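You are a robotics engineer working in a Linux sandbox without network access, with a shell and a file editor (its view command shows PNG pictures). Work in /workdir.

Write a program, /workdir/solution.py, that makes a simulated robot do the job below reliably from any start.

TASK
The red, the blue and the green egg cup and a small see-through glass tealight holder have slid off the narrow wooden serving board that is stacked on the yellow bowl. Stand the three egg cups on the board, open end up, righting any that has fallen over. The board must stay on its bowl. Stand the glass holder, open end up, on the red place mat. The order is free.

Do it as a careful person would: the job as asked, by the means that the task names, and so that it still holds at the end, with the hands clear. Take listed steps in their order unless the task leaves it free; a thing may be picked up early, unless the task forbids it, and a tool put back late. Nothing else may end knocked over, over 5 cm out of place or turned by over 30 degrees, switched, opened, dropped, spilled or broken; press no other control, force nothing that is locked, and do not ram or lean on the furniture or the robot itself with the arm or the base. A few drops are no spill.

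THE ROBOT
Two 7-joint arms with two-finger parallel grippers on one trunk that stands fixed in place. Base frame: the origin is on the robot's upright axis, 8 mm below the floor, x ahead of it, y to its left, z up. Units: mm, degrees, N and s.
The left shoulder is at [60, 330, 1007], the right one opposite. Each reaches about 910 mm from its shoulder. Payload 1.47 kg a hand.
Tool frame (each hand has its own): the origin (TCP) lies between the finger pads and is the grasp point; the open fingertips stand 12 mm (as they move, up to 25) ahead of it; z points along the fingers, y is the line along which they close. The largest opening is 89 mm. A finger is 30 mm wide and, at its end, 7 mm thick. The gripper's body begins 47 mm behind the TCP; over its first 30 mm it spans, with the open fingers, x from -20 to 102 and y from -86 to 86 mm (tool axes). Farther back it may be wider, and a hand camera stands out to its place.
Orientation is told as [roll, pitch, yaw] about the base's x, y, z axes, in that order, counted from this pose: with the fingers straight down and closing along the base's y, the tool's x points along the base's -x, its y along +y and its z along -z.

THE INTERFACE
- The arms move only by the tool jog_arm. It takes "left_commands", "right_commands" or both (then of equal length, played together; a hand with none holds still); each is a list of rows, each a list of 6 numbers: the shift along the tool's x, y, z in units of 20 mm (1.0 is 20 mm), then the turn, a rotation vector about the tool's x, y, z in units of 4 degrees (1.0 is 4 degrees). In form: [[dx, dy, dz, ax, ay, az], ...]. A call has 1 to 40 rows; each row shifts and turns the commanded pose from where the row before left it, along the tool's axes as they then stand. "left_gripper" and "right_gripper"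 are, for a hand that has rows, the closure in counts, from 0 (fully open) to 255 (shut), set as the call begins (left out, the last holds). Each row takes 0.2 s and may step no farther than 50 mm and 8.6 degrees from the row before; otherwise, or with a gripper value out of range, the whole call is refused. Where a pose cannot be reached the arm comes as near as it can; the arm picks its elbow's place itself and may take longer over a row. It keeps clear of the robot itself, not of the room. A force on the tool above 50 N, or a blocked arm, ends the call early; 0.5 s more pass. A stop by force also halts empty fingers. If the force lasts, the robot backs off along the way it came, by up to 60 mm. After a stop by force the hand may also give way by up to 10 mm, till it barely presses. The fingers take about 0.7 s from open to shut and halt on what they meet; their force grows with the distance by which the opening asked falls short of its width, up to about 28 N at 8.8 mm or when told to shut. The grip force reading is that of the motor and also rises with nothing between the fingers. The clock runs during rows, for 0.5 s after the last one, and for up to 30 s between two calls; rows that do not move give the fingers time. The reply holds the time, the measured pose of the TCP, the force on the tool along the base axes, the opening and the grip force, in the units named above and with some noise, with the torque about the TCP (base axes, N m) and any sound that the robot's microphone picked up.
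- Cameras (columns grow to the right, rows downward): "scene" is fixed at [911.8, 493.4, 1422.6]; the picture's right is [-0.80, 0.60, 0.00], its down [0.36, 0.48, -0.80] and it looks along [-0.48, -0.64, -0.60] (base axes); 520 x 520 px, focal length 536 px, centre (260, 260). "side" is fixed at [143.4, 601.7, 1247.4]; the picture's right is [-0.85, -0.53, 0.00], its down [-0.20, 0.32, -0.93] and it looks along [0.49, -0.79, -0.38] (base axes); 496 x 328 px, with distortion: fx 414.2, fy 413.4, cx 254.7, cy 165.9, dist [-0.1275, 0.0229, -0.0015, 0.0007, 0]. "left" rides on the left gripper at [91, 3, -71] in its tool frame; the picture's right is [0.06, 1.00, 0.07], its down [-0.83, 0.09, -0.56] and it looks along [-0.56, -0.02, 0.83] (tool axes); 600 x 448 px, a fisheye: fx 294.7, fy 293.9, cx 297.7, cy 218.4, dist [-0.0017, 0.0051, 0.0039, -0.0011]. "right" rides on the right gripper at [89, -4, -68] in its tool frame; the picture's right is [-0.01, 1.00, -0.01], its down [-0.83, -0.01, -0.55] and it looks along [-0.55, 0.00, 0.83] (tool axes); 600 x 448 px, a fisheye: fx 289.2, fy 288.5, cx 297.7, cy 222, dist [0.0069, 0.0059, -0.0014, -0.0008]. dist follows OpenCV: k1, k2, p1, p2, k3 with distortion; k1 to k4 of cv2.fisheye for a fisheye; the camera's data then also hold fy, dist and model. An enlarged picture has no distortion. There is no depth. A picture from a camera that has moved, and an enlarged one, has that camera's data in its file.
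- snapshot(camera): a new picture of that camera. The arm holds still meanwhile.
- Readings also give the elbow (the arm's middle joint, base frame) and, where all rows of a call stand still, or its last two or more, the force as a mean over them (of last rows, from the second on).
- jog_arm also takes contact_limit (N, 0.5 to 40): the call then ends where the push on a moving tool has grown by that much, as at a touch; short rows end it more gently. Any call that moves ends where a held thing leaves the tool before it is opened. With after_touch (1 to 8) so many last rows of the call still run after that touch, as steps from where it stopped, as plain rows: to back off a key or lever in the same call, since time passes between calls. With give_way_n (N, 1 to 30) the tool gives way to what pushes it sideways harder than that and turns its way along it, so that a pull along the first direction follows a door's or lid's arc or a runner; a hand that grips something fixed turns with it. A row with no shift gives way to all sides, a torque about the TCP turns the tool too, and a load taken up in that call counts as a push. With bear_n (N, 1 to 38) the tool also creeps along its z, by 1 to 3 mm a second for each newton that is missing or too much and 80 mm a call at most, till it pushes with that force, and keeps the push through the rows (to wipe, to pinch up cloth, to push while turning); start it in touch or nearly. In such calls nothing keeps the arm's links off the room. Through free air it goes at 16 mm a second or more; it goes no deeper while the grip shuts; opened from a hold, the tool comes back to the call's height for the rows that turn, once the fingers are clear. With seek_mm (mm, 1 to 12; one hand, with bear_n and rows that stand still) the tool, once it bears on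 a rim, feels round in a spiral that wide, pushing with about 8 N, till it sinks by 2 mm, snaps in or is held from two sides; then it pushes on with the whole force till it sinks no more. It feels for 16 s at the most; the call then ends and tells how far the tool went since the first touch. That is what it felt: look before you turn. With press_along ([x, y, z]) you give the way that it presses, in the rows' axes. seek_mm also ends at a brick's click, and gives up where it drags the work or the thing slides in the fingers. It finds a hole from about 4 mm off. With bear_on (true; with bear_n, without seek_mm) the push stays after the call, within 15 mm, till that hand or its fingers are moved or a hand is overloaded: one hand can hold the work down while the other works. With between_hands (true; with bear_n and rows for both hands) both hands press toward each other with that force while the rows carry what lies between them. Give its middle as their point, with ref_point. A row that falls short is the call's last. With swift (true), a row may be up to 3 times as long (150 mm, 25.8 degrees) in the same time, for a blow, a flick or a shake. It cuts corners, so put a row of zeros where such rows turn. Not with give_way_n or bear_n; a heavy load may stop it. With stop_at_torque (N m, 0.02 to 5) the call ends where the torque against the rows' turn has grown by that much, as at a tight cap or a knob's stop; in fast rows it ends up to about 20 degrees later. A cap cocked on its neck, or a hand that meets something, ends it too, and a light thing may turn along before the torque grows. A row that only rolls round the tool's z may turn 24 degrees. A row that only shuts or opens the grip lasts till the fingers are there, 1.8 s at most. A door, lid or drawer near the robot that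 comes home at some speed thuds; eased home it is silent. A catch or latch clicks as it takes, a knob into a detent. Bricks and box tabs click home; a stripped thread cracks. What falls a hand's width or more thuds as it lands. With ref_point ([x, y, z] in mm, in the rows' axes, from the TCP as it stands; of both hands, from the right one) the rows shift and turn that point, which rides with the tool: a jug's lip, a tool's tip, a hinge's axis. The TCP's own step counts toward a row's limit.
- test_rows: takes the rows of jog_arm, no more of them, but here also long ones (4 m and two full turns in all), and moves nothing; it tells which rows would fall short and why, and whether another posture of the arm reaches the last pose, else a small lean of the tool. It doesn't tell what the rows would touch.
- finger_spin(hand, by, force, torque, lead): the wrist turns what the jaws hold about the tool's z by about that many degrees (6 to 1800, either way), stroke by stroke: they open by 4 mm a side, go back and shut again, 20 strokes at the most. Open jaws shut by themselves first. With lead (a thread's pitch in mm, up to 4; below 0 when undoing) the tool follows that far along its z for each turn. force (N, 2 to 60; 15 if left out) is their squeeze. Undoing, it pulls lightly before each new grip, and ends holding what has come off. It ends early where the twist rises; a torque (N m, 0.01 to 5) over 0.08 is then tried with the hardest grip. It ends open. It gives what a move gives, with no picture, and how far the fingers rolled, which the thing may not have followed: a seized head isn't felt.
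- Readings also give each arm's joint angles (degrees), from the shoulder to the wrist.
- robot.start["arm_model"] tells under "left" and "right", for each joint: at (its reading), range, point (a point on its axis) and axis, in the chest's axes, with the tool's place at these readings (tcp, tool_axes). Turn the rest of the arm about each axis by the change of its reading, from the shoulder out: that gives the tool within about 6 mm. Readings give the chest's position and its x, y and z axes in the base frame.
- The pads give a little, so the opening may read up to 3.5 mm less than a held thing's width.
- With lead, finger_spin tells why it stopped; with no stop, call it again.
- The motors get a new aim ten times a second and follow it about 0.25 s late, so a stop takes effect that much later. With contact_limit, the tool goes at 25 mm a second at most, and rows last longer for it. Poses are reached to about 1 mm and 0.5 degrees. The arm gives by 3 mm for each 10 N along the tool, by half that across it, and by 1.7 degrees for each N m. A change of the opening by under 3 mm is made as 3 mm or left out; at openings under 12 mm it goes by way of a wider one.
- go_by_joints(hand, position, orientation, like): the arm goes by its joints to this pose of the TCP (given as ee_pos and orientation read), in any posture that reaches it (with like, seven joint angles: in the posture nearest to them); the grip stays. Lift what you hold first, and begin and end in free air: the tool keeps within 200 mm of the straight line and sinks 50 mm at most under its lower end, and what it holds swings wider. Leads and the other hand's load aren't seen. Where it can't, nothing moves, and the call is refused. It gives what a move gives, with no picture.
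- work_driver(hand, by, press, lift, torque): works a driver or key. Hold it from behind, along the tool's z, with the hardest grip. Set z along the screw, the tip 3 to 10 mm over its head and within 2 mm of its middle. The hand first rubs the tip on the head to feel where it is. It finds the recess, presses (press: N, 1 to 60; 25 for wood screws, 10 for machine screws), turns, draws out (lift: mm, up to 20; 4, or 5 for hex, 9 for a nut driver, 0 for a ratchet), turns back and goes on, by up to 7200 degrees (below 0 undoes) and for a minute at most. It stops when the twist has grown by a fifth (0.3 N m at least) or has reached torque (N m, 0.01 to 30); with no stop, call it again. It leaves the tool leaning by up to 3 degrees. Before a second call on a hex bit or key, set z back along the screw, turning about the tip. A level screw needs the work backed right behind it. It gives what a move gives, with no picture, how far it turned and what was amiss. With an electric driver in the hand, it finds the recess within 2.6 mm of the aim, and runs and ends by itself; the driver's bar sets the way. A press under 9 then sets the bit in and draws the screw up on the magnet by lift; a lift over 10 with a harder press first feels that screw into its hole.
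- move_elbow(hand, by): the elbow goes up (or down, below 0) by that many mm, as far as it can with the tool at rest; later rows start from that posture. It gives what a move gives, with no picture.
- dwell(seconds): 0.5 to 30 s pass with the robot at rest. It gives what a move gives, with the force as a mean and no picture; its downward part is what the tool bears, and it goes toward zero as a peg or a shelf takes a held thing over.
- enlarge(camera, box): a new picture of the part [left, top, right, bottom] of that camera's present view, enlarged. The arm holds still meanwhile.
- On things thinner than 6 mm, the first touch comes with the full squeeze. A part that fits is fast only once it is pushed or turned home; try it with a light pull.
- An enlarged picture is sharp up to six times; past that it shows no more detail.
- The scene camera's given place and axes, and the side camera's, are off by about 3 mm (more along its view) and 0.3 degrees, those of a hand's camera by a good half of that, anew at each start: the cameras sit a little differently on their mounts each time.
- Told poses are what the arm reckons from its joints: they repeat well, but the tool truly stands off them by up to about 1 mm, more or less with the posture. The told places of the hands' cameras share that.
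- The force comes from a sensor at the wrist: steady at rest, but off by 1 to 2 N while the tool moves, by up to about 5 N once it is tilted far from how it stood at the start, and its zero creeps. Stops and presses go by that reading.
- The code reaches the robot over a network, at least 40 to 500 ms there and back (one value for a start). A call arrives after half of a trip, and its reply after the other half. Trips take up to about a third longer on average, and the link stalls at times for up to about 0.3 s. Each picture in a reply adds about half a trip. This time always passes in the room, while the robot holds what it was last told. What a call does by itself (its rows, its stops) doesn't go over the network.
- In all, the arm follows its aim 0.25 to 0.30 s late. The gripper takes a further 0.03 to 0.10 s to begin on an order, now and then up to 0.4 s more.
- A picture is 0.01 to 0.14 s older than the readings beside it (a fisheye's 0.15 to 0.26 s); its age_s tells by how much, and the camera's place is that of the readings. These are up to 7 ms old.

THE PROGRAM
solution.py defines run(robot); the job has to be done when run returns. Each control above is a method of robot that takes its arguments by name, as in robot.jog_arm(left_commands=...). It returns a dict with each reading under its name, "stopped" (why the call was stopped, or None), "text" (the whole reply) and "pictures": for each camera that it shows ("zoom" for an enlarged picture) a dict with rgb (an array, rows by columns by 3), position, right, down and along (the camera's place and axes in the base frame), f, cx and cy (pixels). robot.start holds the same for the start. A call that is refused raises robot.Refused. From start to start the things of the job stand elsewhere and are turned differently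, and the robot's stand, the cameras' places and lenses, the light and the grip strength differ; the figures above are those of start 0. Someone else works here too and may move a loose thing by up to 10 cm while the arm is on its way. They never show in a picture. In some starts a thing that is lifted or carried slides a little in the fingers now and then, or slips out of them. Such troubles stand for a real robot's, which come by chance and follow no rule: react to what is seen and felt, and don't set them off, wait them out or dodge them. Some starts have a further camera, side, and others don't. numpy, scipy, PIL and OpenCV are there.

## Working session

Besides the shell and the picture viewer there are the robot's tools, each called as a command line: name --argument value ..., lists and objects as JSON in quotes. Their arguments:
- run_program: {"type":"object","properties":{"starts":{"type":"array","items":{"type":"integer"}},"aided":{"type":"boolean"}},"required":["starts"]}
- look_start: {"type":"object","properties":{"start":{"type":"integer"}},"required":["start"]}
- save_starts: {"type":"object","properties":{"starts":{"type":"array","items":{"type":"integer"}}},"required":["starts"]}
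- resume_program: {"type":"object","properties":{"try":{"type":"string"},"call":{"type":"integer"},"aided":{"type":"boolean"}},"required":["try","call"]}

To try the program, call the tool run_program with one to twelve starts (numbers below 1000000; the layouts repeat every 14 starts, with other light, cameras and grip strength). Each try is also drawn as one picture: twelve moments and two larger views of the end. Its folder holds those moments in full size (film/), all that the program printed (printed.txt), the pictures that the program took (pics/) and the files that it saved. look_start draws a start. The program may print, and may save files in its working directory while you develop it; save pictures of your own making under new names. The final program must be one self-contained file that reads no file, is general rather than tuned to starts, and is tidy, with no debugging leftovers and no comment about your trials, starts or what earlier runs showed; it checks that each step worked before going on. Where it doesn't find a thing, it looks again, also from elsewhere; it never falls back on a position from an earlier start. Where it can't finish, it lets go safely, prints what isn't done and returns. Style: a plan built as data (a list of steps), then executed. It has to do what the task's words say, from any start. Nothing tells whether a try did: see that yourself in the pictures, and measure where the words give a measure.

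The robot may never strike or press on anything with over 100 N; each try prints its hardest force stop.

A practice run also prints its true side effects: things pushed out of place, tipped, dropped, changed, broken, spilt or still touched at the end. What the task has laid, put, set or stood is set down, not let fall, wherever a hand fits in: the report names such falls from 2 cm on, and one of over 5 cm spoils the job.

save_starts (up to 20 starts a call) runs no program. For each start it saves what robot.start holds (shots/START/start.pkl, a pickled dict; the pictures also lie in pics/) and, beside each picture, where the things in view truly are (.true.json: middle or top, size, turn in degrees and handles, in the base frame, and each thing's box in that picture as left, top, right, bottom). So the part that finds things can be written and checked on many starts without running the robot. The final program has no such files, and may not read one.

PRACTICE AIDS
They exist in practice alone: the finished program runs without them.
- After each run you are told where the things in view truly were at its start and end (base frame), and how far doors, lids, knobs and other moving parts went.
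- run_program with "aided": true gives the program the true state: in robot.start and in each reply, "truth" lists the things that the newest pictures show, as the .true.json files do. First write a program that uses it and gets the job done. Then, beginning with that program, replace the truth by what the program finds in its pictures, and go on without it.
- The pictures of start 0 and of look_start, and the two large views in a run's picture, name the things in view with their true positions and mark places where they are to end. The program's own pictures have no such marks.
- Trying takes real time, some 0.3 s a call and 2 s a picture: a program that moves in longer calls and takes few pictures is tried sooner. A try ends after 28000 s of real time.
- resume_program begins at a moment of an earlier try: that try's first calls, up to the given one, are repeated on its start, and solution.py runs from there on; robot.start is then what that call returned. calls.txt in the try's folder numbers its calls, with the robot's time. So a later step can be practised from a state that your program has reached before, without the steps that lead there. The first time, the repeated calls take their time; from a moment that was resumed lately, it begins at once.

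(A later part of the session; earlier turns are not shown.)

```bash
cd /workdir && cat src/10_geometry.py src/20_view.py src/30_scene.py src/50_arm.py
```

```text
"""Stand three egg cups on the serving board and the glass holder on the place mat.

Lengths are in mm and angles in radians, in the robot's base frame, unless a name says otherwise.
"""
import itertools
import math
from collections import Counter, namedtuple
from dataclasses import dataclass, field, replace
from functools import cached_property, lru_cache

import cv2
import numpy as np
from scipy import ndimage, optimize
from scipy.spatial.transform import Rotation

# ---------------------------------------------------------------- geometry

UP = np.array([0.0, 0.0, 1.0])
DEG = math.pi / 180
HANDS = ("left", "right")


class Pose(namedtuple("Pose", "p R")):
    """A tool pose: the place of the TCP and the tool's axes as columns."""

    def shifted(self, offset):
        return Pose(self.p + offset, self.R)

    def to_base(self, points):
        return points @ self.R.T + self.p

    def to_tool(self, points):
        return (points - self.p) @ self.R

    def travel_to(self, other):
        """Roughly how far the parts of the hand move between two poses."""
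        return norm(self.p - other.p) + 50 * norm(self.R - other.R).sum()


def norm(v):
    return np.sqrt(np.square(v).sum(-1))


def unit(v):
    v = np.asarray(v, float)
    return v / (norm(v)[..., None] + 1e-12)


def wrap(angle):
    return (angle + math.pi) % (2 * math.pi) - math.pi


def level(heading):
    """The horizontal unit vector with this heading."""
    return np.array([math.cos(heading), math.sin(heading), 0.0])


def heading_of(v):
    return math.atan2(v[1], v[0])


def angle_between(a, b):
    return math.acos(np.clip(unit(a) @ unit(b), -1, 1))


def rotation(vector):
    return cv2.Rodrigues(np.asarray(vector, float))[0]


def swing(a, b):
    """The smallest rotation vector that turns direction a into b."""
    axis = np.cross(a, b)
    if norm(axis) < 1e-9:
        axis = np.cross(a, np.roll(a, 1) + (0.3, 0.5, 0.0))
    return unit(axis) * angle_between(a, b)


def tool_axes(lean, heading):
    """Fingers down with the camera toward heading, then leant by a horizontal rotation vector."""
    return rotation(lean) @ rotation(UP * heading) @ np.diag([1.0, -1.0, -1.0])


def lean_and_heading(axes):
    lean = swing(-UP, axes[:, 2])
    return lean, heading_of(rotation(-lean) @ axes[:, 0])


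def plane_grid(origin, first, second, rows, columns):
    """A 2-D array of places: origin + row * first + column * second."""
    return origin + rows[:, None, None] * first + columns[None, :, None] * second


def ramp(value, low, high):
    return np.clip((value - low) / (high - low), 0, 1)


def maximise(score, start, steps, effort=400):
    """Climb from start; returns the best parameters and their score."""
    start, steps = np.asarray(start, float), np.asarray(steps, float)
    simplex = np.vstack([np.zeros(len(start)), np.eye(len(start))])
    best = optimize.minimize(lambda u: -score(start + u * steps), simplex[0], method="Nelder-Mead",
                             options={"initial_simplex": simplex, "xatol": 0.02, "fatol": 1e-4, "maxfev": effort})
    return start + best.x * steps, -best.fun


def circle(radius, height=0.0, count=24):
    t = np.arange(count) * 2 * math.pi / count
    return np.stack([radius * np.cos(t), radius * np.sin(t), np.full(count, height)], 1)


# ---------------------------------------------------------------- the hand's shape

FULL_OPENING = 88.8
PAD_HALF_WIDTH = 15.0
PAD_LENGTH = 39.0
TOOL_LENGTH = 247.0
WRIST_OFFSET = 76.0
WRIST_REACH = 632.0
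MAX_SPIN = 140 * DEG


def fingertip(opening):
    """How far the fingertips stand ahead of the TCP; they swing forward as they close."""
    return math.sqrt(55.0 ** 2 - (opening / 2 - 9) ** 2) - 30


def block(xs, ys, zs):
    return np.array(list(itertools.product(xs, ys, zs)), float)


def prism(outline, half_width):
    """Corners, ordered like block's, of a four-sided outline in the tool's x-z plane."""
    a, b, c, d = outline
    return np.array([(x, y, z) for pair in ((a, b), (d, c))
                     for y in (-half_width, half_width) for x, z in pair], float)


def hand_parts(opening):
    """The hand as six-faced convex parts in the tool frame: (fingers, body)."""
    half, tip = opening / 2, fingertip(opening)
    finger = [block((-PAD_HALF_WIDTH, PAD_HALF_WIDTH), (half, half + 7.5), (tip - PAD_LENGTH, tip)),
              block((-8, 8), (half + 7, half + 13), (tip - PAD_LENGTH, tip - 8))]
    links = [block((-15, 15), (half + 1, half + 18), (tip - 62, tip - PAD_LENGTH)),
             block((-7, 7), (half + 15, half + 33), (tip - 70, tip - 50)),
             block((-7, 7), (half + 25, max(half + 42, 53)), (-88, tip - 62))]
    body = [prism(((-21, -47), (-37, -150), (38, -150), (30, -47)), 52),
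            block((-56, -32), (-17, 17), (-119, -82)),
            prism(((73, -77), (87, -101), (113, -86), (99, -63)), 17),
            prism(((33, -117), (38, -127), (84, -97), (78, -88)), 7),
            block((-39, 39), (-42, 48), (-290, -150))]
    mirror = np.array([1, -1, 1])
    return (finger + [part * mirror for part in finger],
            links + [part * mirror for part in links] + body)


def surface_points(corners, spacing):
    c = corners.reshape(2, 2, 2, 3)
    ticks = [np.linspace(0, 1, int(norm(edge - c[0, 0, 0]) / spacing) + 2)
             for edge in (c[1, 0, 0], c[0, 1, 0], c[0, 0, 1])]
    t = np.array(list(itertools.product(*ticks)))
    t = t[((t == 0) | (t == 1)).any(1)]
    w = np.stack([1 - t, t], 2)
    return np.einsum("ni,nj,nk,ijkd->nd", w[:, 0], w[:, 1], w[:, 2], c)


@lru_cache(maxsize=None)
def hand_points(opening):
    """Points on the hand's surface at a whole-millimetre opening: (fingers, body)."""
    fingers, body = hand_parts(opening)
    return (np.vstack([surface_points(part, 7) for part in fingers]),
            np.vstack([surface_points(part, 12 if part[:, 2].max() > -140 else 25) for part in body]))


# ---------------------------------------------------------------- pictures

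LENS_HALF_ANGLE = 58 * DEG


def camera_pose(picture):
    return Pose(np.array(picture["position"], float),
                np.array([picture[k] for k in ("right", "down", "along")], float).T)


class View:
    """A hand camera's picture, with its lens model and the part that the hand itself hides."""

    def __init__(self, picture, mount, opening):
        self.rgb = np.ascontiguousarray(picture["rgb"])
        self.position, self.axes = camera_pose(picture)
        self.tool = Pose(self.position - self.axes @ mount.R.T @ mount.p, self.axes @ mount.R.T)
        self.focal = np.array([picture["f"], picture.get("fy", picture["f"])], float)
        self.centre = np.array([picture["cx"], picture["cy"]], float) - 0.5
        self.fisheye = np.array(picture["dist"]) if picture.get("model") == "fisheye" else None
        self.shape = self.rgb.shape[:2]
        fingers, body = hand_parts(opening)
        outlines = [self.tool.to_base(surface_points(part, 12)) for part in fingers + body[:7]]
        rim = 2 * int(self.focal[0] * 0.025) + 1
        self.clear = 1 - cv2.dilate(self.cover(outlines), np.ones((rim, rim), np.uint8))
        self.clear[self.rays(self.pixels) @ self.axes[:, 2] < math.cos(LENS_HALF_ANGLE)] = 0

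    @property
    def pixels(self):
        return np.dstack(np.meshgrid(np.arange(self.shape[1]), np.arange(self.shape[0])))

    @cached_property
    def logs(self):
        return np.log(cv2.GaussianBlur(self.rgb.astype(np.float32), (0, 0), 0.7) + 8)

    @cached_property
    def dark_lines(self):
        """How much darker than its two sides each pixel of a thin line is."""
        size = 35 if self.fisheye is None else 7
        disc = cv2.getStructuringElement(cv2.MORPH_ELLIPSE, (size, size))
        depth = cv2.morphologyEx(self.logs[..., :2].mean(2), cv2.MORPH_BLACKHAT, disc)
        return cv2.GaussianBlur(np.tanh(depth / 0.6), (0, 0), (size - 4) / 5)

    def _stretch(self, angle):
        return 1 + sum(k * angle ** (2 * i + 2) for i, k in enumerate(self.fisheye))

    def project(self, points):
        q = (points - self.position) @ self.axes
        if self.fisheye is None:
            scale = 1 / np.maximum(q[..., 2], 1.0)
        else:
            r = np.hypot(q[..., 0], q[..., 1]) + 1e-9
            angle = np.minimum(np.arctan2(r, q[..., 2]), 1.6)
            scale = angle * self._stretch(angle) / r
        return q[..., :2] * scale[..., None] * self.focal + self.centre

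    def rays(self, pixels):
        q = (np.asarray(pixels, float) - self.centre) / self.focal
        r = norm(q)[..., None] + 1e-9
        if self.fisheye is None:
            angle = np.arctan(r)
        else:
            angle = r
            for _ in range(4):
                angle = r / self._stretch(angle)
        return np.concatenate([q / r * np.sin(angle), np.cos(angle)], -1) @ self.axes.T

    def on_plane(self, pixels, height):
        rays = self.rays(pixels)
        return self.position + rays * (height - self.position[2]) / np.minimum(rays[..., 2:], -1e-3)

    def cover(self, bodies):
        """A mask of what these convex bodies, each given by points, cover in the picture."""
        mask = np.zeros(self.shape, np.uint8)
        for points in bodies:
            pixels = np.clip(self.project(points), -8000, 8000) * 16
            cv2.fillConvexPoly(mask, cv2.convexHull(pixels.round().astype(np.int32)), 1, shift=4)
        return mask

    def sample(self, image, points):
        """An image of this view read at a 2-D array of places, and where they are in sight."""
        pixels = self.project(points).astype(np.float32)
        seen = cv2.remap(self.clear, pixels, None, cv2.INTER_NEAREST) > 0
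        return cv2.remap(image, pixels, None, cv2.INTER_LINEAR, borderMode=cv2.BORDER_REPLICATE), seen


# ---------------------------------------------------------------- the model of the table

WORK_LOW, WORK_HIGH = np.array([270.0, -810.0]), np.array([1020.0, 810.0])
MAP_CELL = 6.0
CUPS = ("red", "blue", "green")
GLASS = "glass"
BOARD_THICKNESS = 5.6
BOWL_HEIGHT = 81.0
MAT_THICKNESS = 1.5
CHAIR_BACK = 115.0
WALL = 2.5

# Outlines of the round things, foot first: (radius, height over the middle).
CUP_OUTLINE = np.array([(19.1, -21.1), (8.8, -9.5), (20.9, 7.0), (21.75, 21.1)])
GLASS_OUTLINE = np.array([(30.0, -29.0), (34.0, -23.0), (34.0, 29.0)])
BOWL_OUTLINE = np.array([(52.0, -40.5), (69.0, -22.0), (78.0, 0.0), (83.0, 30.0), (90.0, 35.0), (90.0, 40.5)])


def work_grid(height, cell=MAP_CELL):
    """Places that cover all that the arms can reach, at one height."""
    xs, ys = (np.arange(low, high, cell) for low, high in zip(WORK_LOW, WORK_HIGH))
    return plane_grid(height * UP, level(0), level(90 * DEG), xs, ys)


def read_map(cells, points, floor=0.0):
    """A map of the work area, flat or solid, read at these points."""
    index = (points - np.append(WORK_LOW, floor))[..., :cells.ndim] / MAP_CELL
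    values = ndimage.map_coordinates(cells, index.reshape(-1, cells.ndim).T, order=1, mode="nearest")
    return values.reshape(np.shape(points)[:-1])


@dataclass(frozen=True, eq=False)
class Vessel:
    """A round, open thing; its axis points from its foot to its open end."""
    name: str
    centre: np.ndarray
    axis: np.ndarray
    outline: np.ndarray

    @property
    def radius(self):
        return self.outline[-1, 0]

    @property
    def half_height(self):
        return self.outline[-1, 1]

    @property
    def tilt(self):
        return angle_between(self.axis, UP)

    @cached_property
    def axes(self):
        """A frame whose third axis is the thing's own."""
        x, y, z = self.axis
        sign = math.copysign(1.0, z)
        k = -1 / (sign + z)
        return np.array([[1 + sign * k * x * x, k * x * y, x], [sign * k * x * y, sign + k * y * y, y],
                         [-sign * x, -y, z]])

    def rings(self, count=16):
        turned = circle(1.0, count=count) @ self.axes.T
        return self.centre + self.outline[:, :1, None] * turned + self.outline[:, 1:, None] * self.axis

    def resting_on(self, height):
        return replace(self, centre=self.centre + UP * (height - self.rings(32)[..., 2].min()))

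    def held_at(self, pose):
        """This thing in the tool's frame."""
        return replace(self, centre=pose.to_tool(self.centre), axis=self.axis @ pose.R)

    def carried_to(self, pose):
        """This thing, given in the tool's frame, in the base frame."""
        return replace(self, centre=pose.to_base(self.centre), axis=pose.R @ self.axis)

    def distance(self, points):
        offset = points - self.centre
        reach = norm(offset)
        distance = np.array(reach - norm(self.outline).max())
        near = distance < 25
        if near.any():
            height = offset[near] @ self.axis
            q = np.stack([np.sqrt(np.maximum(reach[near] ** 2 - height ** 2, 0)), height], 1)
            line = np.vstack([self.outline[0] * (0, 1), self.outline, self.outline[-1] * (0, 1)])
            sides, rel = np.diff(line, axis=0), q[:, None] - line[:-1]
            along = np.clip((rel * sides).sum(2) / (sides ** 2).sum(1), 0, 1)
            inside = q[:, 0] < np.interp(height, self.outline[:, 1], self.outline[:, 0], -1, -1)
            distance[near] = norm(rel - along[..., None] * sides).min(1) * np.where(inside, -1, 1)
        return distance


@dataclass(frozen=True, eq=False)
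class Board:
    """The serving board; top is the middle of its upper face."""
    top: np.ndarray
    heading: float
    length: float
    width: float

    @cached_property
    def frame(self):
        return Pose(self.top, rotation(UP * self.heading))

    @property
    def corners(self):
        return self.frame.to_base(block((-0.5, 0.5), (-0.5, 0.5), (0,)) * (self.length, self.width, 0))

    def margin(self, points):
        """How far inside the board's outline these points lie, seen from above."""
        return (np.array([self.length, self.width]) / 2 - abs(self.frame.to_tool(points)[..., :2])).min(-1)

    def distance(self, points):
        size = np.array([self.length, self.width, BOARD_THICKNESS])
        out = abs(self.frame.to_tool(points) + UP * BOARD_THICKNESS / 2) - size / 2
        return norm(np.maximum(out, 0)) + np.minimum(out.max(-1), 0)


@dataclass
class Scene:
    """What is known of the table. The maps hold how far inside the mat and the table top a place
    lies, and how tall the other things stand there."""
    table: float
    board: Board
    bowl: Vessel
    mat: np.ndarray
    top: np.ndarray
    clutter: np.ndarray
    things: dict = field(default_factory=dict)

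    @cached_property
    def clutter_distance(self):
        solid = np.arange(0, 330, MAP_CELL) < self.clutter[..., None]
        solid[0, 0, 0] = True
        return np.float32(ndimage.distance_transform_edt(~solid) * MAP_CELL - MAP_CELL / 2)

    def raised(self, by):
        def lifted(thing):
            return replace(thing, centre=thing.centre + by * UP)

        return replace(self, table=self.table + by, board=replace(self.board, top=self.board.top + by * UP),
                       bowl=lifted(self.bowl), things={name: lifted(t) for name, t in self.things.items()})

    def solids(self, ignore):
        return [self.board, self.bowl] + [t for t in self.things.values() if t.name != ignore]

    def distances(self, points, ignore=None):
        """For each obstacle on the table, the distance from each point to it."""
        return np.array([read_map(self.clutter_distance, points, self.table)]
                        + [solid.distance(points) for solid in self.solids(ignore)])

    def distance(self, points, ignore=None):
        return self.distances(points, ignore).min(0)

    def hidden(self, points, eye, ignore):
        """Whether the board, the bowl or another thing of the job stands between these points and the eye."""
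        rays = points[..., None, :] + unit(eye - points)[..., None, :] * np.arange(20, 200, 5)[:, None]
        return np.any([(solid.distance(rays) < 3).any(-1) for solid in self.solids(ignore)], 0)

    def over_board(self, thing):
        return thing.centre[2] > self.board.top[2] and self.board.margin(thing.centre) > 0

    def floor_under(self, thing):
        """The height of the flat face that the thing rests on, or None if it is caught in the bowl."""
        if self.over_board(thing):
            return self.board.top[2]
        if norm((thing.centre - self.bowl.centre)[:2]) < self.bowl.radius - 12:
            return None
        return self.table + (MAT_THICKNESS if read_map(self.mat, thing.centre) > 0 else 0.0)

    def in_place(self, name):
        thing = self.things.get(name)
        if thing is None or thing.tilt > 12 * DEG:
            return False
        if name == GLASS:
            return read_map(self.mat, thing.centre) > thing.radius + 15
        return self.over_board(thing) and self.board.margin(thing.centre) > thing.radius


# ---------------------------------------------------------------- the arms

STILL = [0.0] * 6
ROW_TURN = 8.4 * DEG


class Setback(Exception):
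    """A step did not work out; the robot has to look again and plan anew."""


class Arm:
    """One arm with its gripper and camera."""

    def __init__(self, robot, hand):
        self.robot, self.hand, self.reading = robot, hand, robot.start
        self.shoulder = np.add(robot.start["chest position"], robot.start["arm_model"][hand]["point"][0])
        self.side = 1 if hand == "left" else -1
        lens = camera_pose(robot.start["pictures"][hand])
        self.camera = Pose(self.pose.to_tool(lens.p), self.pose.R.T @ lens.R)
        self.first_view = View(robot.start["pictures"][hand], self.camera, self.opening)

    @property
    def pose(self):
        turn = Rotation.from_euler("xyz", self.reading[self.hand + "_orientation"], degrees=True)
        return Pose(np.array(self.reading[self.hand + "_ee_pos"], float),
                    turn.as_matrix() @ np.diag([-1.0, 1.0, -1.0]))

    @property
    def opening(self):
        return self.reading[self.hand + "_gripper_width"]

    def bearing(self, point):
        return heading_of(point - self.shoulder)

    def posture(self, pose):
        """Where the wrist is at this pose, and how far the tool is spun from the middle of its range."""
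        lean, heading = lean_and_heading(pose.R)
        flange = pose.p - TOOL_LENGTH * pose.R[:, 2]
        bearing = self.bearing(flange)
        return flange - WRIST_OFFSET * rotation(lean) @ level(bearing), wrap(heading - bearing)

    def strain(self, pose):
        """A cost that is zero at easy poses and infinite at those out of reach."""
        wrist, spin = self.posture(pose)
        stretch, spread = norm(wrist - self.shoulder), norm((wrist - self.shoulder)[:2])
        if stretch > WRIST_REACH or spread < 170 or abs(spin) > MAX_SPIN:
            return math.inf
        return (max(0.0, stretch - WRIST_REACH + 40) / 40 + max(0.0, 250 - spread) / 60
                + (spin / MAX_SPIN) ** 4)

    def between(self, start, end, step, turn):
        """Poses along a straight move, turning the way that stays inside the wrist's range."""
        leans, headings = zip(lean_and_heading(start.R), lean_and_heading(end.R))
        spin = self.posture(end)[1] - self.posture(start)[1]
        sweep = spin + wrap(headings[1] - headings[0] - spin)
        if abs(wrap(sweep)) < 20 * DEG:
            sweep = wrap(sweep)
        count = math.ceil(max(norm(end.p - start.p) / step, (abs(sweep) + norm(leans[1] - leans[0])) / turn, 1))
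        return [Pose(start.p + t * (end.p - start.p),
                     tool_axes(leans[0] + t * (leans[1] - leans[0]), headings[0] + t * sweep))
                for t in np.arange(1, count + 1) / count]

    def trace(self, waypoints, step, turn):
        return [pose for a, b in zip(waypoints, waypoints[1:]) for pose in self.between(a, b, step, turn)]

    def rows(self, waypoints, step, turn=ROW_TURN):
        poses = [self.pose] + self.trace([self.pose] + list(waypoints), step, turn)
        return [[*(a.to_tool(b.p) / 20).tolist(),
                 *(Rotation.from_matrix(a.R.T @ b.R).as_rotvec(degrees=True) / 4).tolist()]
                for a, b in zip(poses, poses[1:])]

    def ask(self, control, **arguments):
        try:
            return getattr(self.robot, control)(**arguments)
        except self.robot.Refused as refusal:
            raise Setback(f"the robot refused {control}: {refusal}") from refusal

    def can_follow(self, waypoints):
        for coarse in (1, 1.5, 2.5):
            rows = self.rows(waypoints, 70 * coarse, 20 * DEG * coarse)
            if len(rows) <= 40:
                break
        try:
            return "fall short" not in self.ask("test_rows", **{self.hand + "_commands": rows})["text"]
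        except Setback:
            return False

    def jog(self, rows, opening=None, **options):
        """Play rows; returns why they were stopped, or None."""
        if opening is not None:
            options[self.hand + "_gripper"] = int(np.clip(255 * (1 - opening / FULL_OPENING), 0, 255))
        for first in range(0, len(rows), 40):
            self.reading = self.ask("jog_arm", **{self.hand + "_commands": rows[first:first + 40]}, **options)
            if self.reading["stopped"]:
                return self.reading["stopped"]
        return None

    def move(self, waypoints, step=40.0, **options):
        """Go through the waypoints, halting for a row at each so that no corner is cut."""
        stopped = self.jog(self.rows([pose for pose in waypoints for _ in range(2)], step) + [STILL], **options)
        if stopped:
            raise Setback(f"the {self.hand} arm {stopped.split(';')[0]}")
        if norm(self.pose.p - waypoints[-1].p) > 6:
            raise Setback(f"the {self.hand} arm fell short")

    def set_opening(self, opening):
        self.jog([STILL] * 4, opening)

    def sink_to_touch(self, expected, lowest):
        """Go straight down, most slowly near the TCP's expected height; returns whether something was felt."""
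        for height, step in ((expected + 7, 2.0), (expected - 9, 0.5), (lowest, 1.0)):
            drop = self.pose.p[2] - height
            if drop > 0 and self.jog(self.rows([self.pose.shifted(-drop * UP)], step), contact_limit=3.0):
                return True
        return False

    def unwind(self):
        """Turn the wrist's last joint away from the end of its range."""
        angle = self.reading[self.hand + "_joint angles"][6]
        if abs(angle) > 110:
            self.jog([STILL[:5] + [math.copysign(2.0, angle * self.side)]] * 8)

    def aim(self, eye, target, roll=0.0):
        """The tool pose that puts the camera at eye, looking at target."""
        along = unit(target - eye)
        axes = tool_axes(np.zeros(3), self.bearing(eye) + roll)
        axes = rotation(swing(axes @ self.camera.R[:, 2], -UP)) @ axes
        axes = rotation(swing(-UP, along)) @ axes
        return Pose(eye - axes @ self.camera.p, axes)

    def snapshot(self):
        return View(self.ask("snapshot", camera=self.hand)["pictures"][self.hand], self.camera, self.opening)

    def zoom(self, centre, radius=62.0):
        """An enlarged view of what lies round this place."""
        lens, place = self.first_view, self.pose.to_tool(centre)
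        half = min(lens.focal[0] * math.atan2(radius, norm(place - self.camera.p)), 170)
        middle = np.clip(lens.project(lens.tool.to_base(place)), half, np.array(lens.shape[::-1]) - half - 1)
        box = [int(v) for v in (*(middle - half), *(middle + half))]
        return View(self.ask("enlarge", camera=self.hand, box=box)["pictures"]["zoom"], self.camera, self.opening)
```

```bash
cd /workdir && cat src/40_find.py src/42_table.py; cat dev/build.sh dev/sub.py dev/debug.py
```

```text
# ---------------------------------------------------------------- finding things

def mean_over(views, images, points, least=2.0):
    """The mean of the views' images at these places; places seen by few views count for less."""
    total, count = 0.0, 0.0
    for view, image in zip(views, images):
        values, seen = view.sample(image, points)
        total, count = total + values * seen, count + seen
    return (total / np.maximum(count, least)).astype(np.float32)


def edge_field(views, grid, least=4):
    """The edges that the views agree on in a plane, as vectors at twice their normal's angle in the grid."""
    total, count = 0.0, 0.0
    for view in views:
        image, seen = view.sample(view.logs, grid)
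        gx, gy = cv2.Sobel(image, -1, 0, 1) / 4, cv2.Sobel(image, -1, 1, 0) / 4
        edges = cv2.blur(np.dstack([(gx * gx - gy * gy).sum(2), 2 * (gx * gy).sum(2)]), (3, 3))
        total, count = total + edges * (seen / (norm(edges) + 0.01))[..., None], count + seen
    return (total / np.maximum(count, least)[..., None]).astype(np.float32)


def find_rings(views, radius, heights, count):
    """The middles of the clearest level rings of about this radius."""
    cell = 3.0
    span = np.arange(-int(radius / cell) - 4, int(radius / cell) + 5) * cell
    x, y = np.meshgrid(span, span, indexing="ij")
    line = np.exp(-((np.hypot(x, y) - radius) / (2 + radius / 25)) ** 2)
    kernels = [line / line.sum() * wave(2 * np.arctan2(y, x)) for wave in (np.cos, np.sin)]
    grids, matches = np.array([work_grid(height, cell) for height in heights]), []
    for grid in grids:
        edges = edge_field(views, grid)
        edges *= norm(edges)[..., None]
        matches.append(sum(cv2.filter2D(edges[..., i], -1, kernels[i]) for i in (0, 1)))
    return peaks(np.array(matches), grids, count, radius)


def peaks(scores, places, count, apart):
    """The places of the highest scores that lie this far apart on the table."""
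    found = []
    for _ in range(count):
        best = np.unravel_index(scores.argmax(), scores.shape)
        if scores[best] <= 0:
            break
        found.append((places[best], scores[best]))
        scores = np.where(norm((places - places[best])[..., :2]) > apart, scores, 0)
    return found


def edge_strength(views, points, normals):
    """The mean contrast across edges through these points (rows of the arrays are edges)."""
    total, count = 0.0, 1e-6
    for view in views:
        inner, seen = view.sample(view.logs, points - 1.5 * normals)
        outer, _ = view.sample(view.logs, points + 1.5 * normals)
        step = norm(cv2.blur(inner - outer, (3, 1)))
        total, count = total + (np.sqrt(step + 0.01) * seen).sum(), count + seen.sum()
    return total / count


def find_board(views, rim):
    """The board over the bowl's rim, from the edges that agree between the views at that height."""
    cell, half = 1.5, 160
    span = np.arange(-half, half + 1) * cell
    grid = plane_grid(rim + 4 * UP, level(0), level(90 * DEG), span, span)
    tensor = edge_field(views, grid)

    def edges_along(heading):
        along, across = level(heading)[:2], level(heading + 90 * DEG)[:2]
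        at = (plane_grid(0, along, across, span, span) / cell + half).astype(np.float32)
        turned = cv2.remap(tensor, at[..., 1], at[..., 0], cv2.INTER_LINEAR)
        return -turned @ level(2 * heading)[:2]

    def best_pair(profile, shortest, longest, off_centre):
        gap, middle = span[None] - span[:, None], (span[None] + span[:, None]) / 2
        root = np.sqrt(np.maximum(profile, 0))
        score = (root[None] + root[:, None]) * (gap > shortest) * (gap < longest) * (abs(middle) < off_centre)
        return score.max(), middle.flat[score.argmax()], gap.flat[score.argmax()]

    (_, side, width), heading = max((best_pair(edges_along(h)[abs(span) < 130].mean(0), 80, 110, 45), h)
                                    for h in np.arange(0, 180, 1) * DEG)
    ends = -edges_along(heading)[:, abs(span - side) < width / 2 - 4].mean(1)
    _, shift, length = best_pair(ends, 3.0 * width, 3.45 * width, 65)
    centre = rim + shift * level(heading) + side * level(heading + 90 * DEG) + 4 * UP

    def outline_strength(q):
        along, across, t = level(q[3]), level(q[3] + 90 * DEG), np.linspace(-0.46, 0.46, 40)[:, None]
        normals = np.array([across, -across, along, -along])[:, None]
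        lines = np.array([t * q[4] * along] * 2 + [t * q[5] * across] * 2)
        return edge_strength(views, q[:3] + lines + normals * q[[5, 5, 4, 4], None, None] / 2, normals)

    q, strength = maximise(outline_strength, [*centre, heading, length, width], [1, 1, 2, 0.01, 2, 2])
    return Board(q[:3] + 1.5 * UP, *q[3:]) if strength > 0.3 and norm((q[:3] - rim)[:2]) < 45 else None


def fit_bowl(views, rim):
    """The bowl, from the outer edge of its rim."""
    normals = circle(1.0, count=120)[None]
    q, _ = maximise(lambda q: edge_strength(views, np.append(q[:2], rim[2]) + q[2] * normals, normals),
                    [*rim[:2], 88.0], [3, 3, 2])
    return np.append(q[:2], rim[2])


def redness(logs):
    return logs[..., 0] - logs[..., 1]


def table_colour(view, bowl, table):
    """The table's commonest colour in this view, as logarithms."""
    grid = work_grid(table, 12.0)
    colours, seen = view.sample(view.logs, grid)
    colours = colours[seen & (grid[..., 0] > bowl[0] - 70)]
    colours = colours[colours[:, 1] >= np.median(colours[:, 1])]
    mode = np.median(colours, 0)
    for _ in range(5):
        mode = np.average(colours, 0, np.exp(-(norm(colours - mode) / 0.2) ** 2))
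    return mode


def largest(mask):
    labels, count = ndimage.label(mask)
    return labels == 1 + np.bincount(labels.ravel(), minlength=2)[1:].argmax() if count else mask


def depth_inside(mask):
    return ndimage.distance_transform_edt(np.pad(mask, 1))[1:-1, 1:-1] * MAP_CELL


def find_mat(views, colours, table):
    """A map of how far inside the red mat each place lies."""
    reddish = [np.float32((redness(view.logs) > max(0.27, redness(colour) + 0.07))
                          & (view.logs[..., 1] < colour[1] - 0.08)) for view, colour in zip(views, colours)]
    mask = mean_over(views, reddish, work_grid(table)) > 0.55
    mask = ndimage.binary_opening(ndimage.binary_fill_holes(mask), iterations=5)
    return depth_inside(largest(mask))


def find_table_top(views, bowl, table):
    """A map of how far behind the table's near edge each place lies."""
    grid = work_grid(table, 3.0)
    edges, best = edge_field(views, grid), (0.0, 0.0, 0.0)
    for heading in np.arange(-25, 25, 0.5) * DEG:
        depth = (bowl - grid) @ level(heading)
        front = (depth > 60) & (depth < 330)
        votes = np.bincount((depth[front] / 3).round().astype(int), edges[front] @ level(2 * heading)[:2])
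        best = max(best, (votes.max(), 3.0 * votes.argmax(), heading))
    return (work_grid(table) - bowl) @ level(best[2]) + best[1]


def backgrounds(views, colours, table, mat, top):
    """For each view, the pixels that show nothing but table, mat or floor."""
    shade = mean_over(views, [v.logs[..., 1] - c[1] for v, c in zip(views, colours)], work_grid(table))
    darkest = np.clip(0.72 * np.percentile(shade[mat > 0], 12), -0.9, -0.4)
    for view, colour in zip(views, colours):
        red, green, blue = np.moveaxis(view.logs - colour, 2, 0)
        ground = view.on_plane(view.pixels, table)
        inside = read_map(top, ground)
        floor, warmth = (inside < 0) & (view.clear > 0), red - blue
        plain = (green > darkest) & (red - green > -0.25)
        plain &= cv2.morphologyEx(green, cv2.MORPH_GRADIENT, np.ones((3, 3))) < 0.2
        if floor.any():
            plain[floor] = warmth[floor] < np.median(warmth[floor]) + 0.15
        plain |= (read_map(ndimage.grey_dilation(mat, 3), ground) > 0) | (abs(inside) < 9)
        yield cv2.morphologyEx(np.uint8(plain), cv2.MORPH_OPEN, np.ones((9, 9), np.uint8))


def map_clutter(views, plains, table, board, top):
    """A map of how tall things stand: the air is empty where views see the background through it."""
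    air = np.stack([work_grid(table + height) for height in np.arange(3, 250, MAP_CELL)], 2)
    flat = air.reshape(air.shape[0], -1, 3)
    empty, looks = 0, 0
    for view, plain in zip(views, plains):
        kind, seen = view.sample(np.where(view.cover([board.corners]), 2, plain).astype(np.uint8), flat)
        seen &= (kind < 2) | (flat[..., 2] > board.top[2])
        empty, looks = empty + (seen & (kind > 0)), looks + seen
    solid = ((empty < 2) & (empty < 0.21 * looks) & (looks >= 2)).reshape(air.shape[:3])
    footing = ndimage.binary_dilation(solid[..., 3:7].all(2), iterations=4) | (top < 20)
    solid &= footing[..., None] | (air[..., 2] < table + 45)
    solid &= (top >= 20)[..., None] | (air[..., 2] < table + CHAIR_BACK)
    layer, heights = solid[..., 0], np.zeros(air.shape[:2])
    for k in range(solid.shape[2]):
        layer = ndimage.binary_dilation(layer) & solid[..., k:k + 3].any(2)
        heights[layer & solid[..., k]] = (k + 1) * MAP_CELL
    return ndimage.grey_opening(heights, 2)


#!/bin/sh
cd /workdir && cat src/*.py "$@" | python3 -c "import sys; open('solution.py','w').write(sys.stdin.read().rstrip()+'\n')" && python3 -m py_compile solution.py && rm -rf __pycache__
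def sub(f,a,b):
    import glob
    f=glob.glob('/workdir/src/%s*'%f)[0] if '/' not in f else f
    s=open(f).read(); assert s.count(a)==1,(f,a,s.count(a)); open(f,'w').write(s.replace(a,b))
def between(f,a,b,new):
    import glob
    f=glob.glob('/workdir/src/%s*'%f)[0] if '/' not in f else f
    s=open(f).read(); assert s.count(a)==1,(f,a,s.count(a)); i=s.index(a); j=s.index(b,i) if b else len(s); open(f,'w').write(s[:i]+new+s[j:])


import pickle as _pk, time as _tm, traceback as _tb
np.set_printoptions(precision=1, suppress=True, linewidth=200, floatmode='fixed')
_LOG=[]; _T={}; _REC=[]
def _log(*a): _LOG.append(' '.join(str(x) for x in a))
class _Spy:
    def __init__(s, r): s.r=r; s.start=r.start; s.Refused=r.Refused; s.n=0; s.t=0
    def __getattr__(s, k):
        def f(**kw):
            out=getattr(s.r,k)(**kw); s.n+=1; s.t=out.get('time',s.t)
            if 'truth' in out and out.get('pictures'): _T['now']=out['truth']
            if k=='test_rows' and 'fall short' in out['text']: _log('   short:',out['text'][:160].replace('\n',' '))
            if k=='jog_arm':
                h='left' if 'left_commands' in kw else 'right'
                if h+'_gripper' in kw and not np.any(kw[h+'_commands']) and _T['job'].grip and _T['step'][0]=='pick': _log('    gripped',out[h+'_gripper_width'],out[h+'_contact_force'],out[h+'_joint angles'])
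                if out['stopped']: _log('   #%d stop:'%s.n,str(out['stopped'])[:90],out[h+'_ee_pos'],out[h+'_contact_force'],out[h+'_gripper_width'])
                if 'short' in out['text'] or 'reach' in out['text']: _log('   #%d'%s.n,[l for l in out['text'].split('\n') if 'short' in l or 'reach' in l],out[h+'_joint angles'])
                for line in out['text'].split('\n'):
                    if 'sound' in line.lower() or 'heard' in line.lower(): _log('   #%d'%s.n,line[:150])
            return out
        return f
def _true(th):
    c=[t for t in _T.get('now',[]) if t['name']==('tealight holder' if th.name==GLASS else 'egg cup')]
    if not c: return ''
    t=min(c,key=lambda t:norm(th.centre-t['centre'])); return 'err %s tilt %s'%(th.centre-t['centre'],t.get('tilt'))
def _desc(g):
    R=g.pose.R; return 'p%s h%.0f t%.0f r%.0f w%.0f+%.0f held%s %s'%(g.pose.p,lean_and_heading(R)[1]/DEG,math.atan2(R[2,0],-R[2,2])/DEG,math.asin(R[2,1])/DEG,g.width,g.opening-g.width,g.held.centre,g.held.axis)
_vinit=View.__init__
def _vi(self,picture,mount,opening):
    _vinit(self,picture,mount,opening); p=dict(picture); p['rgb']=cv2.imencode('.jpg',p['rgb'],[1,97,cv2.IMWRITE_JPEG_SAMPLING_FACTOR,cv2.IMWRITE_JPEG_SAMPLING_FACTOR_444])[1]; j=_T.get('job')
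    self.id=len(_REC)
    _REC.append(dict(kind='view',pic=p,mount=tuple(mount),opening=opening,truth=_T.get('now'),step=_T.get('step'),call=_T['spy'].n,
       held=j and j.grip and (j.grip.held.name,j.grip.held.centre,j.grip.held.axis),
       things=j and j.scene and {k:(t.centre,t.axis) for k,t in j.scene.things.items()},
       scene=j and j.scene and (j.scene.table,(j.scene.board.top,j.scene.board.heading,j.scene.board.length,j.scene.board.width),j.scene.bowl.centre)))
View.__init__=_vi
def _wrap(name):
    f=getattr(Job,name)
    def g(self,*a,**k):
        _T['job']=self; t0=_tm.process_time()
        top=name not in ('choose','locate','release','take_stock','look_at_load','check_board')
        if top: _T['step']=(name,)+a; _log('#%d t%.0f'%(_T['spy'].n,_T['spy'].t),name,*a)
        try: r=f(self,*a,**k)
        except Exception as e:
            if not isinstance(e,Setback): _log(_tb.format_exc())
            if top: _log('  SETBACK',e,*((self.arm.pose.p,self.arm.opening,self.arm.reading[self.arm.hand+'_joint angles']) if self.arm else ()))
            raise
        if name=='choose' and isinstance(r[0],Grip): _log('   ',_desc(r[0]),'gap%.1f'%a[0].hand_gap(r[0].pose,r[0].opening,a[0].name),'top%.0f'%(max(p.p[2] for p in r[1])-self.scene.table),'cpu%.0f'%(_tm.process_time()-t0))
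        if name=='locate': _log('    at',r.centre,'tilt%.0f'%(r.tilt/DEG),_true(r))
        if name=='look_at_load' and r.name!=GLASS: _log('    load',r.centre,r.axis,'tilt%.0f'%(r.carried_to(self.arm.pose).tilt/DEG),_true(r.carried_to(self.arm.pose)))
        if name=='release': _log('    release dz %.1f'%(self.arm.pose.p[2]-a[0].pose.p[2]))
        if name=='check_board' and _T.get('shift'): _log('    board',*_T.pop('shift'))
        if name=='pick' and self.grip: _log('    opening',self.arm.opening)
        if name=='feel_table': _log('    table %.1f'%self.felt_table,[t['foot_top_z'][0] for t in _T.get('now',[]) if t['name']=='egg cup'][:1])
        if name=='take_stock': _log('    table %.1f board'%self.scene.table,self.scene.board.top,'%.1f'%(self.scene.board.heading/DEG),*['| %s %s %.0f'%(n,t.centre.round().astype(int),t.tilt/DEG) for n,t in self.scene.things.items()],'cpu%.0f'%(_tm.process_time()-t0))
        return r
    setattr(Job,name,g)
for _n in ('survey','search','feel_table','inspect','pick','put','recover','choose','locate','release','take_stock','look_at_load','check_board'):
    if hasattr(Job,_n): _wrap(_n)
_sob=shifted_on_board
def shifted_on_board(scene,cup,views):
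    patches=[CupPatch(v,cup,1.6,margin=120) for v in views]
    _T.setdefault('shift',[]).append('%s %s'%(cup.name,['%.2f'%support([p],cup) for p in patches]))
    return _sob(scene,cup,views)
_run=run
def run(robot):
    _T['spy']=_Spy(robot)
    try: _run(_T['spy'])
    except Exception: print(_tb.format_exc()[-700:]); _log(_tb.format_exc())
    _log('end #%d t%.0f cpu%.0f'%(_T['spy'].n,_T['spy'].t,_tm.process_time()))
    open('log.txt','w').write('\n'.join(_LOG)+'\n'); _pk.dump(_REC,open('rec.pkl','wb'))
```

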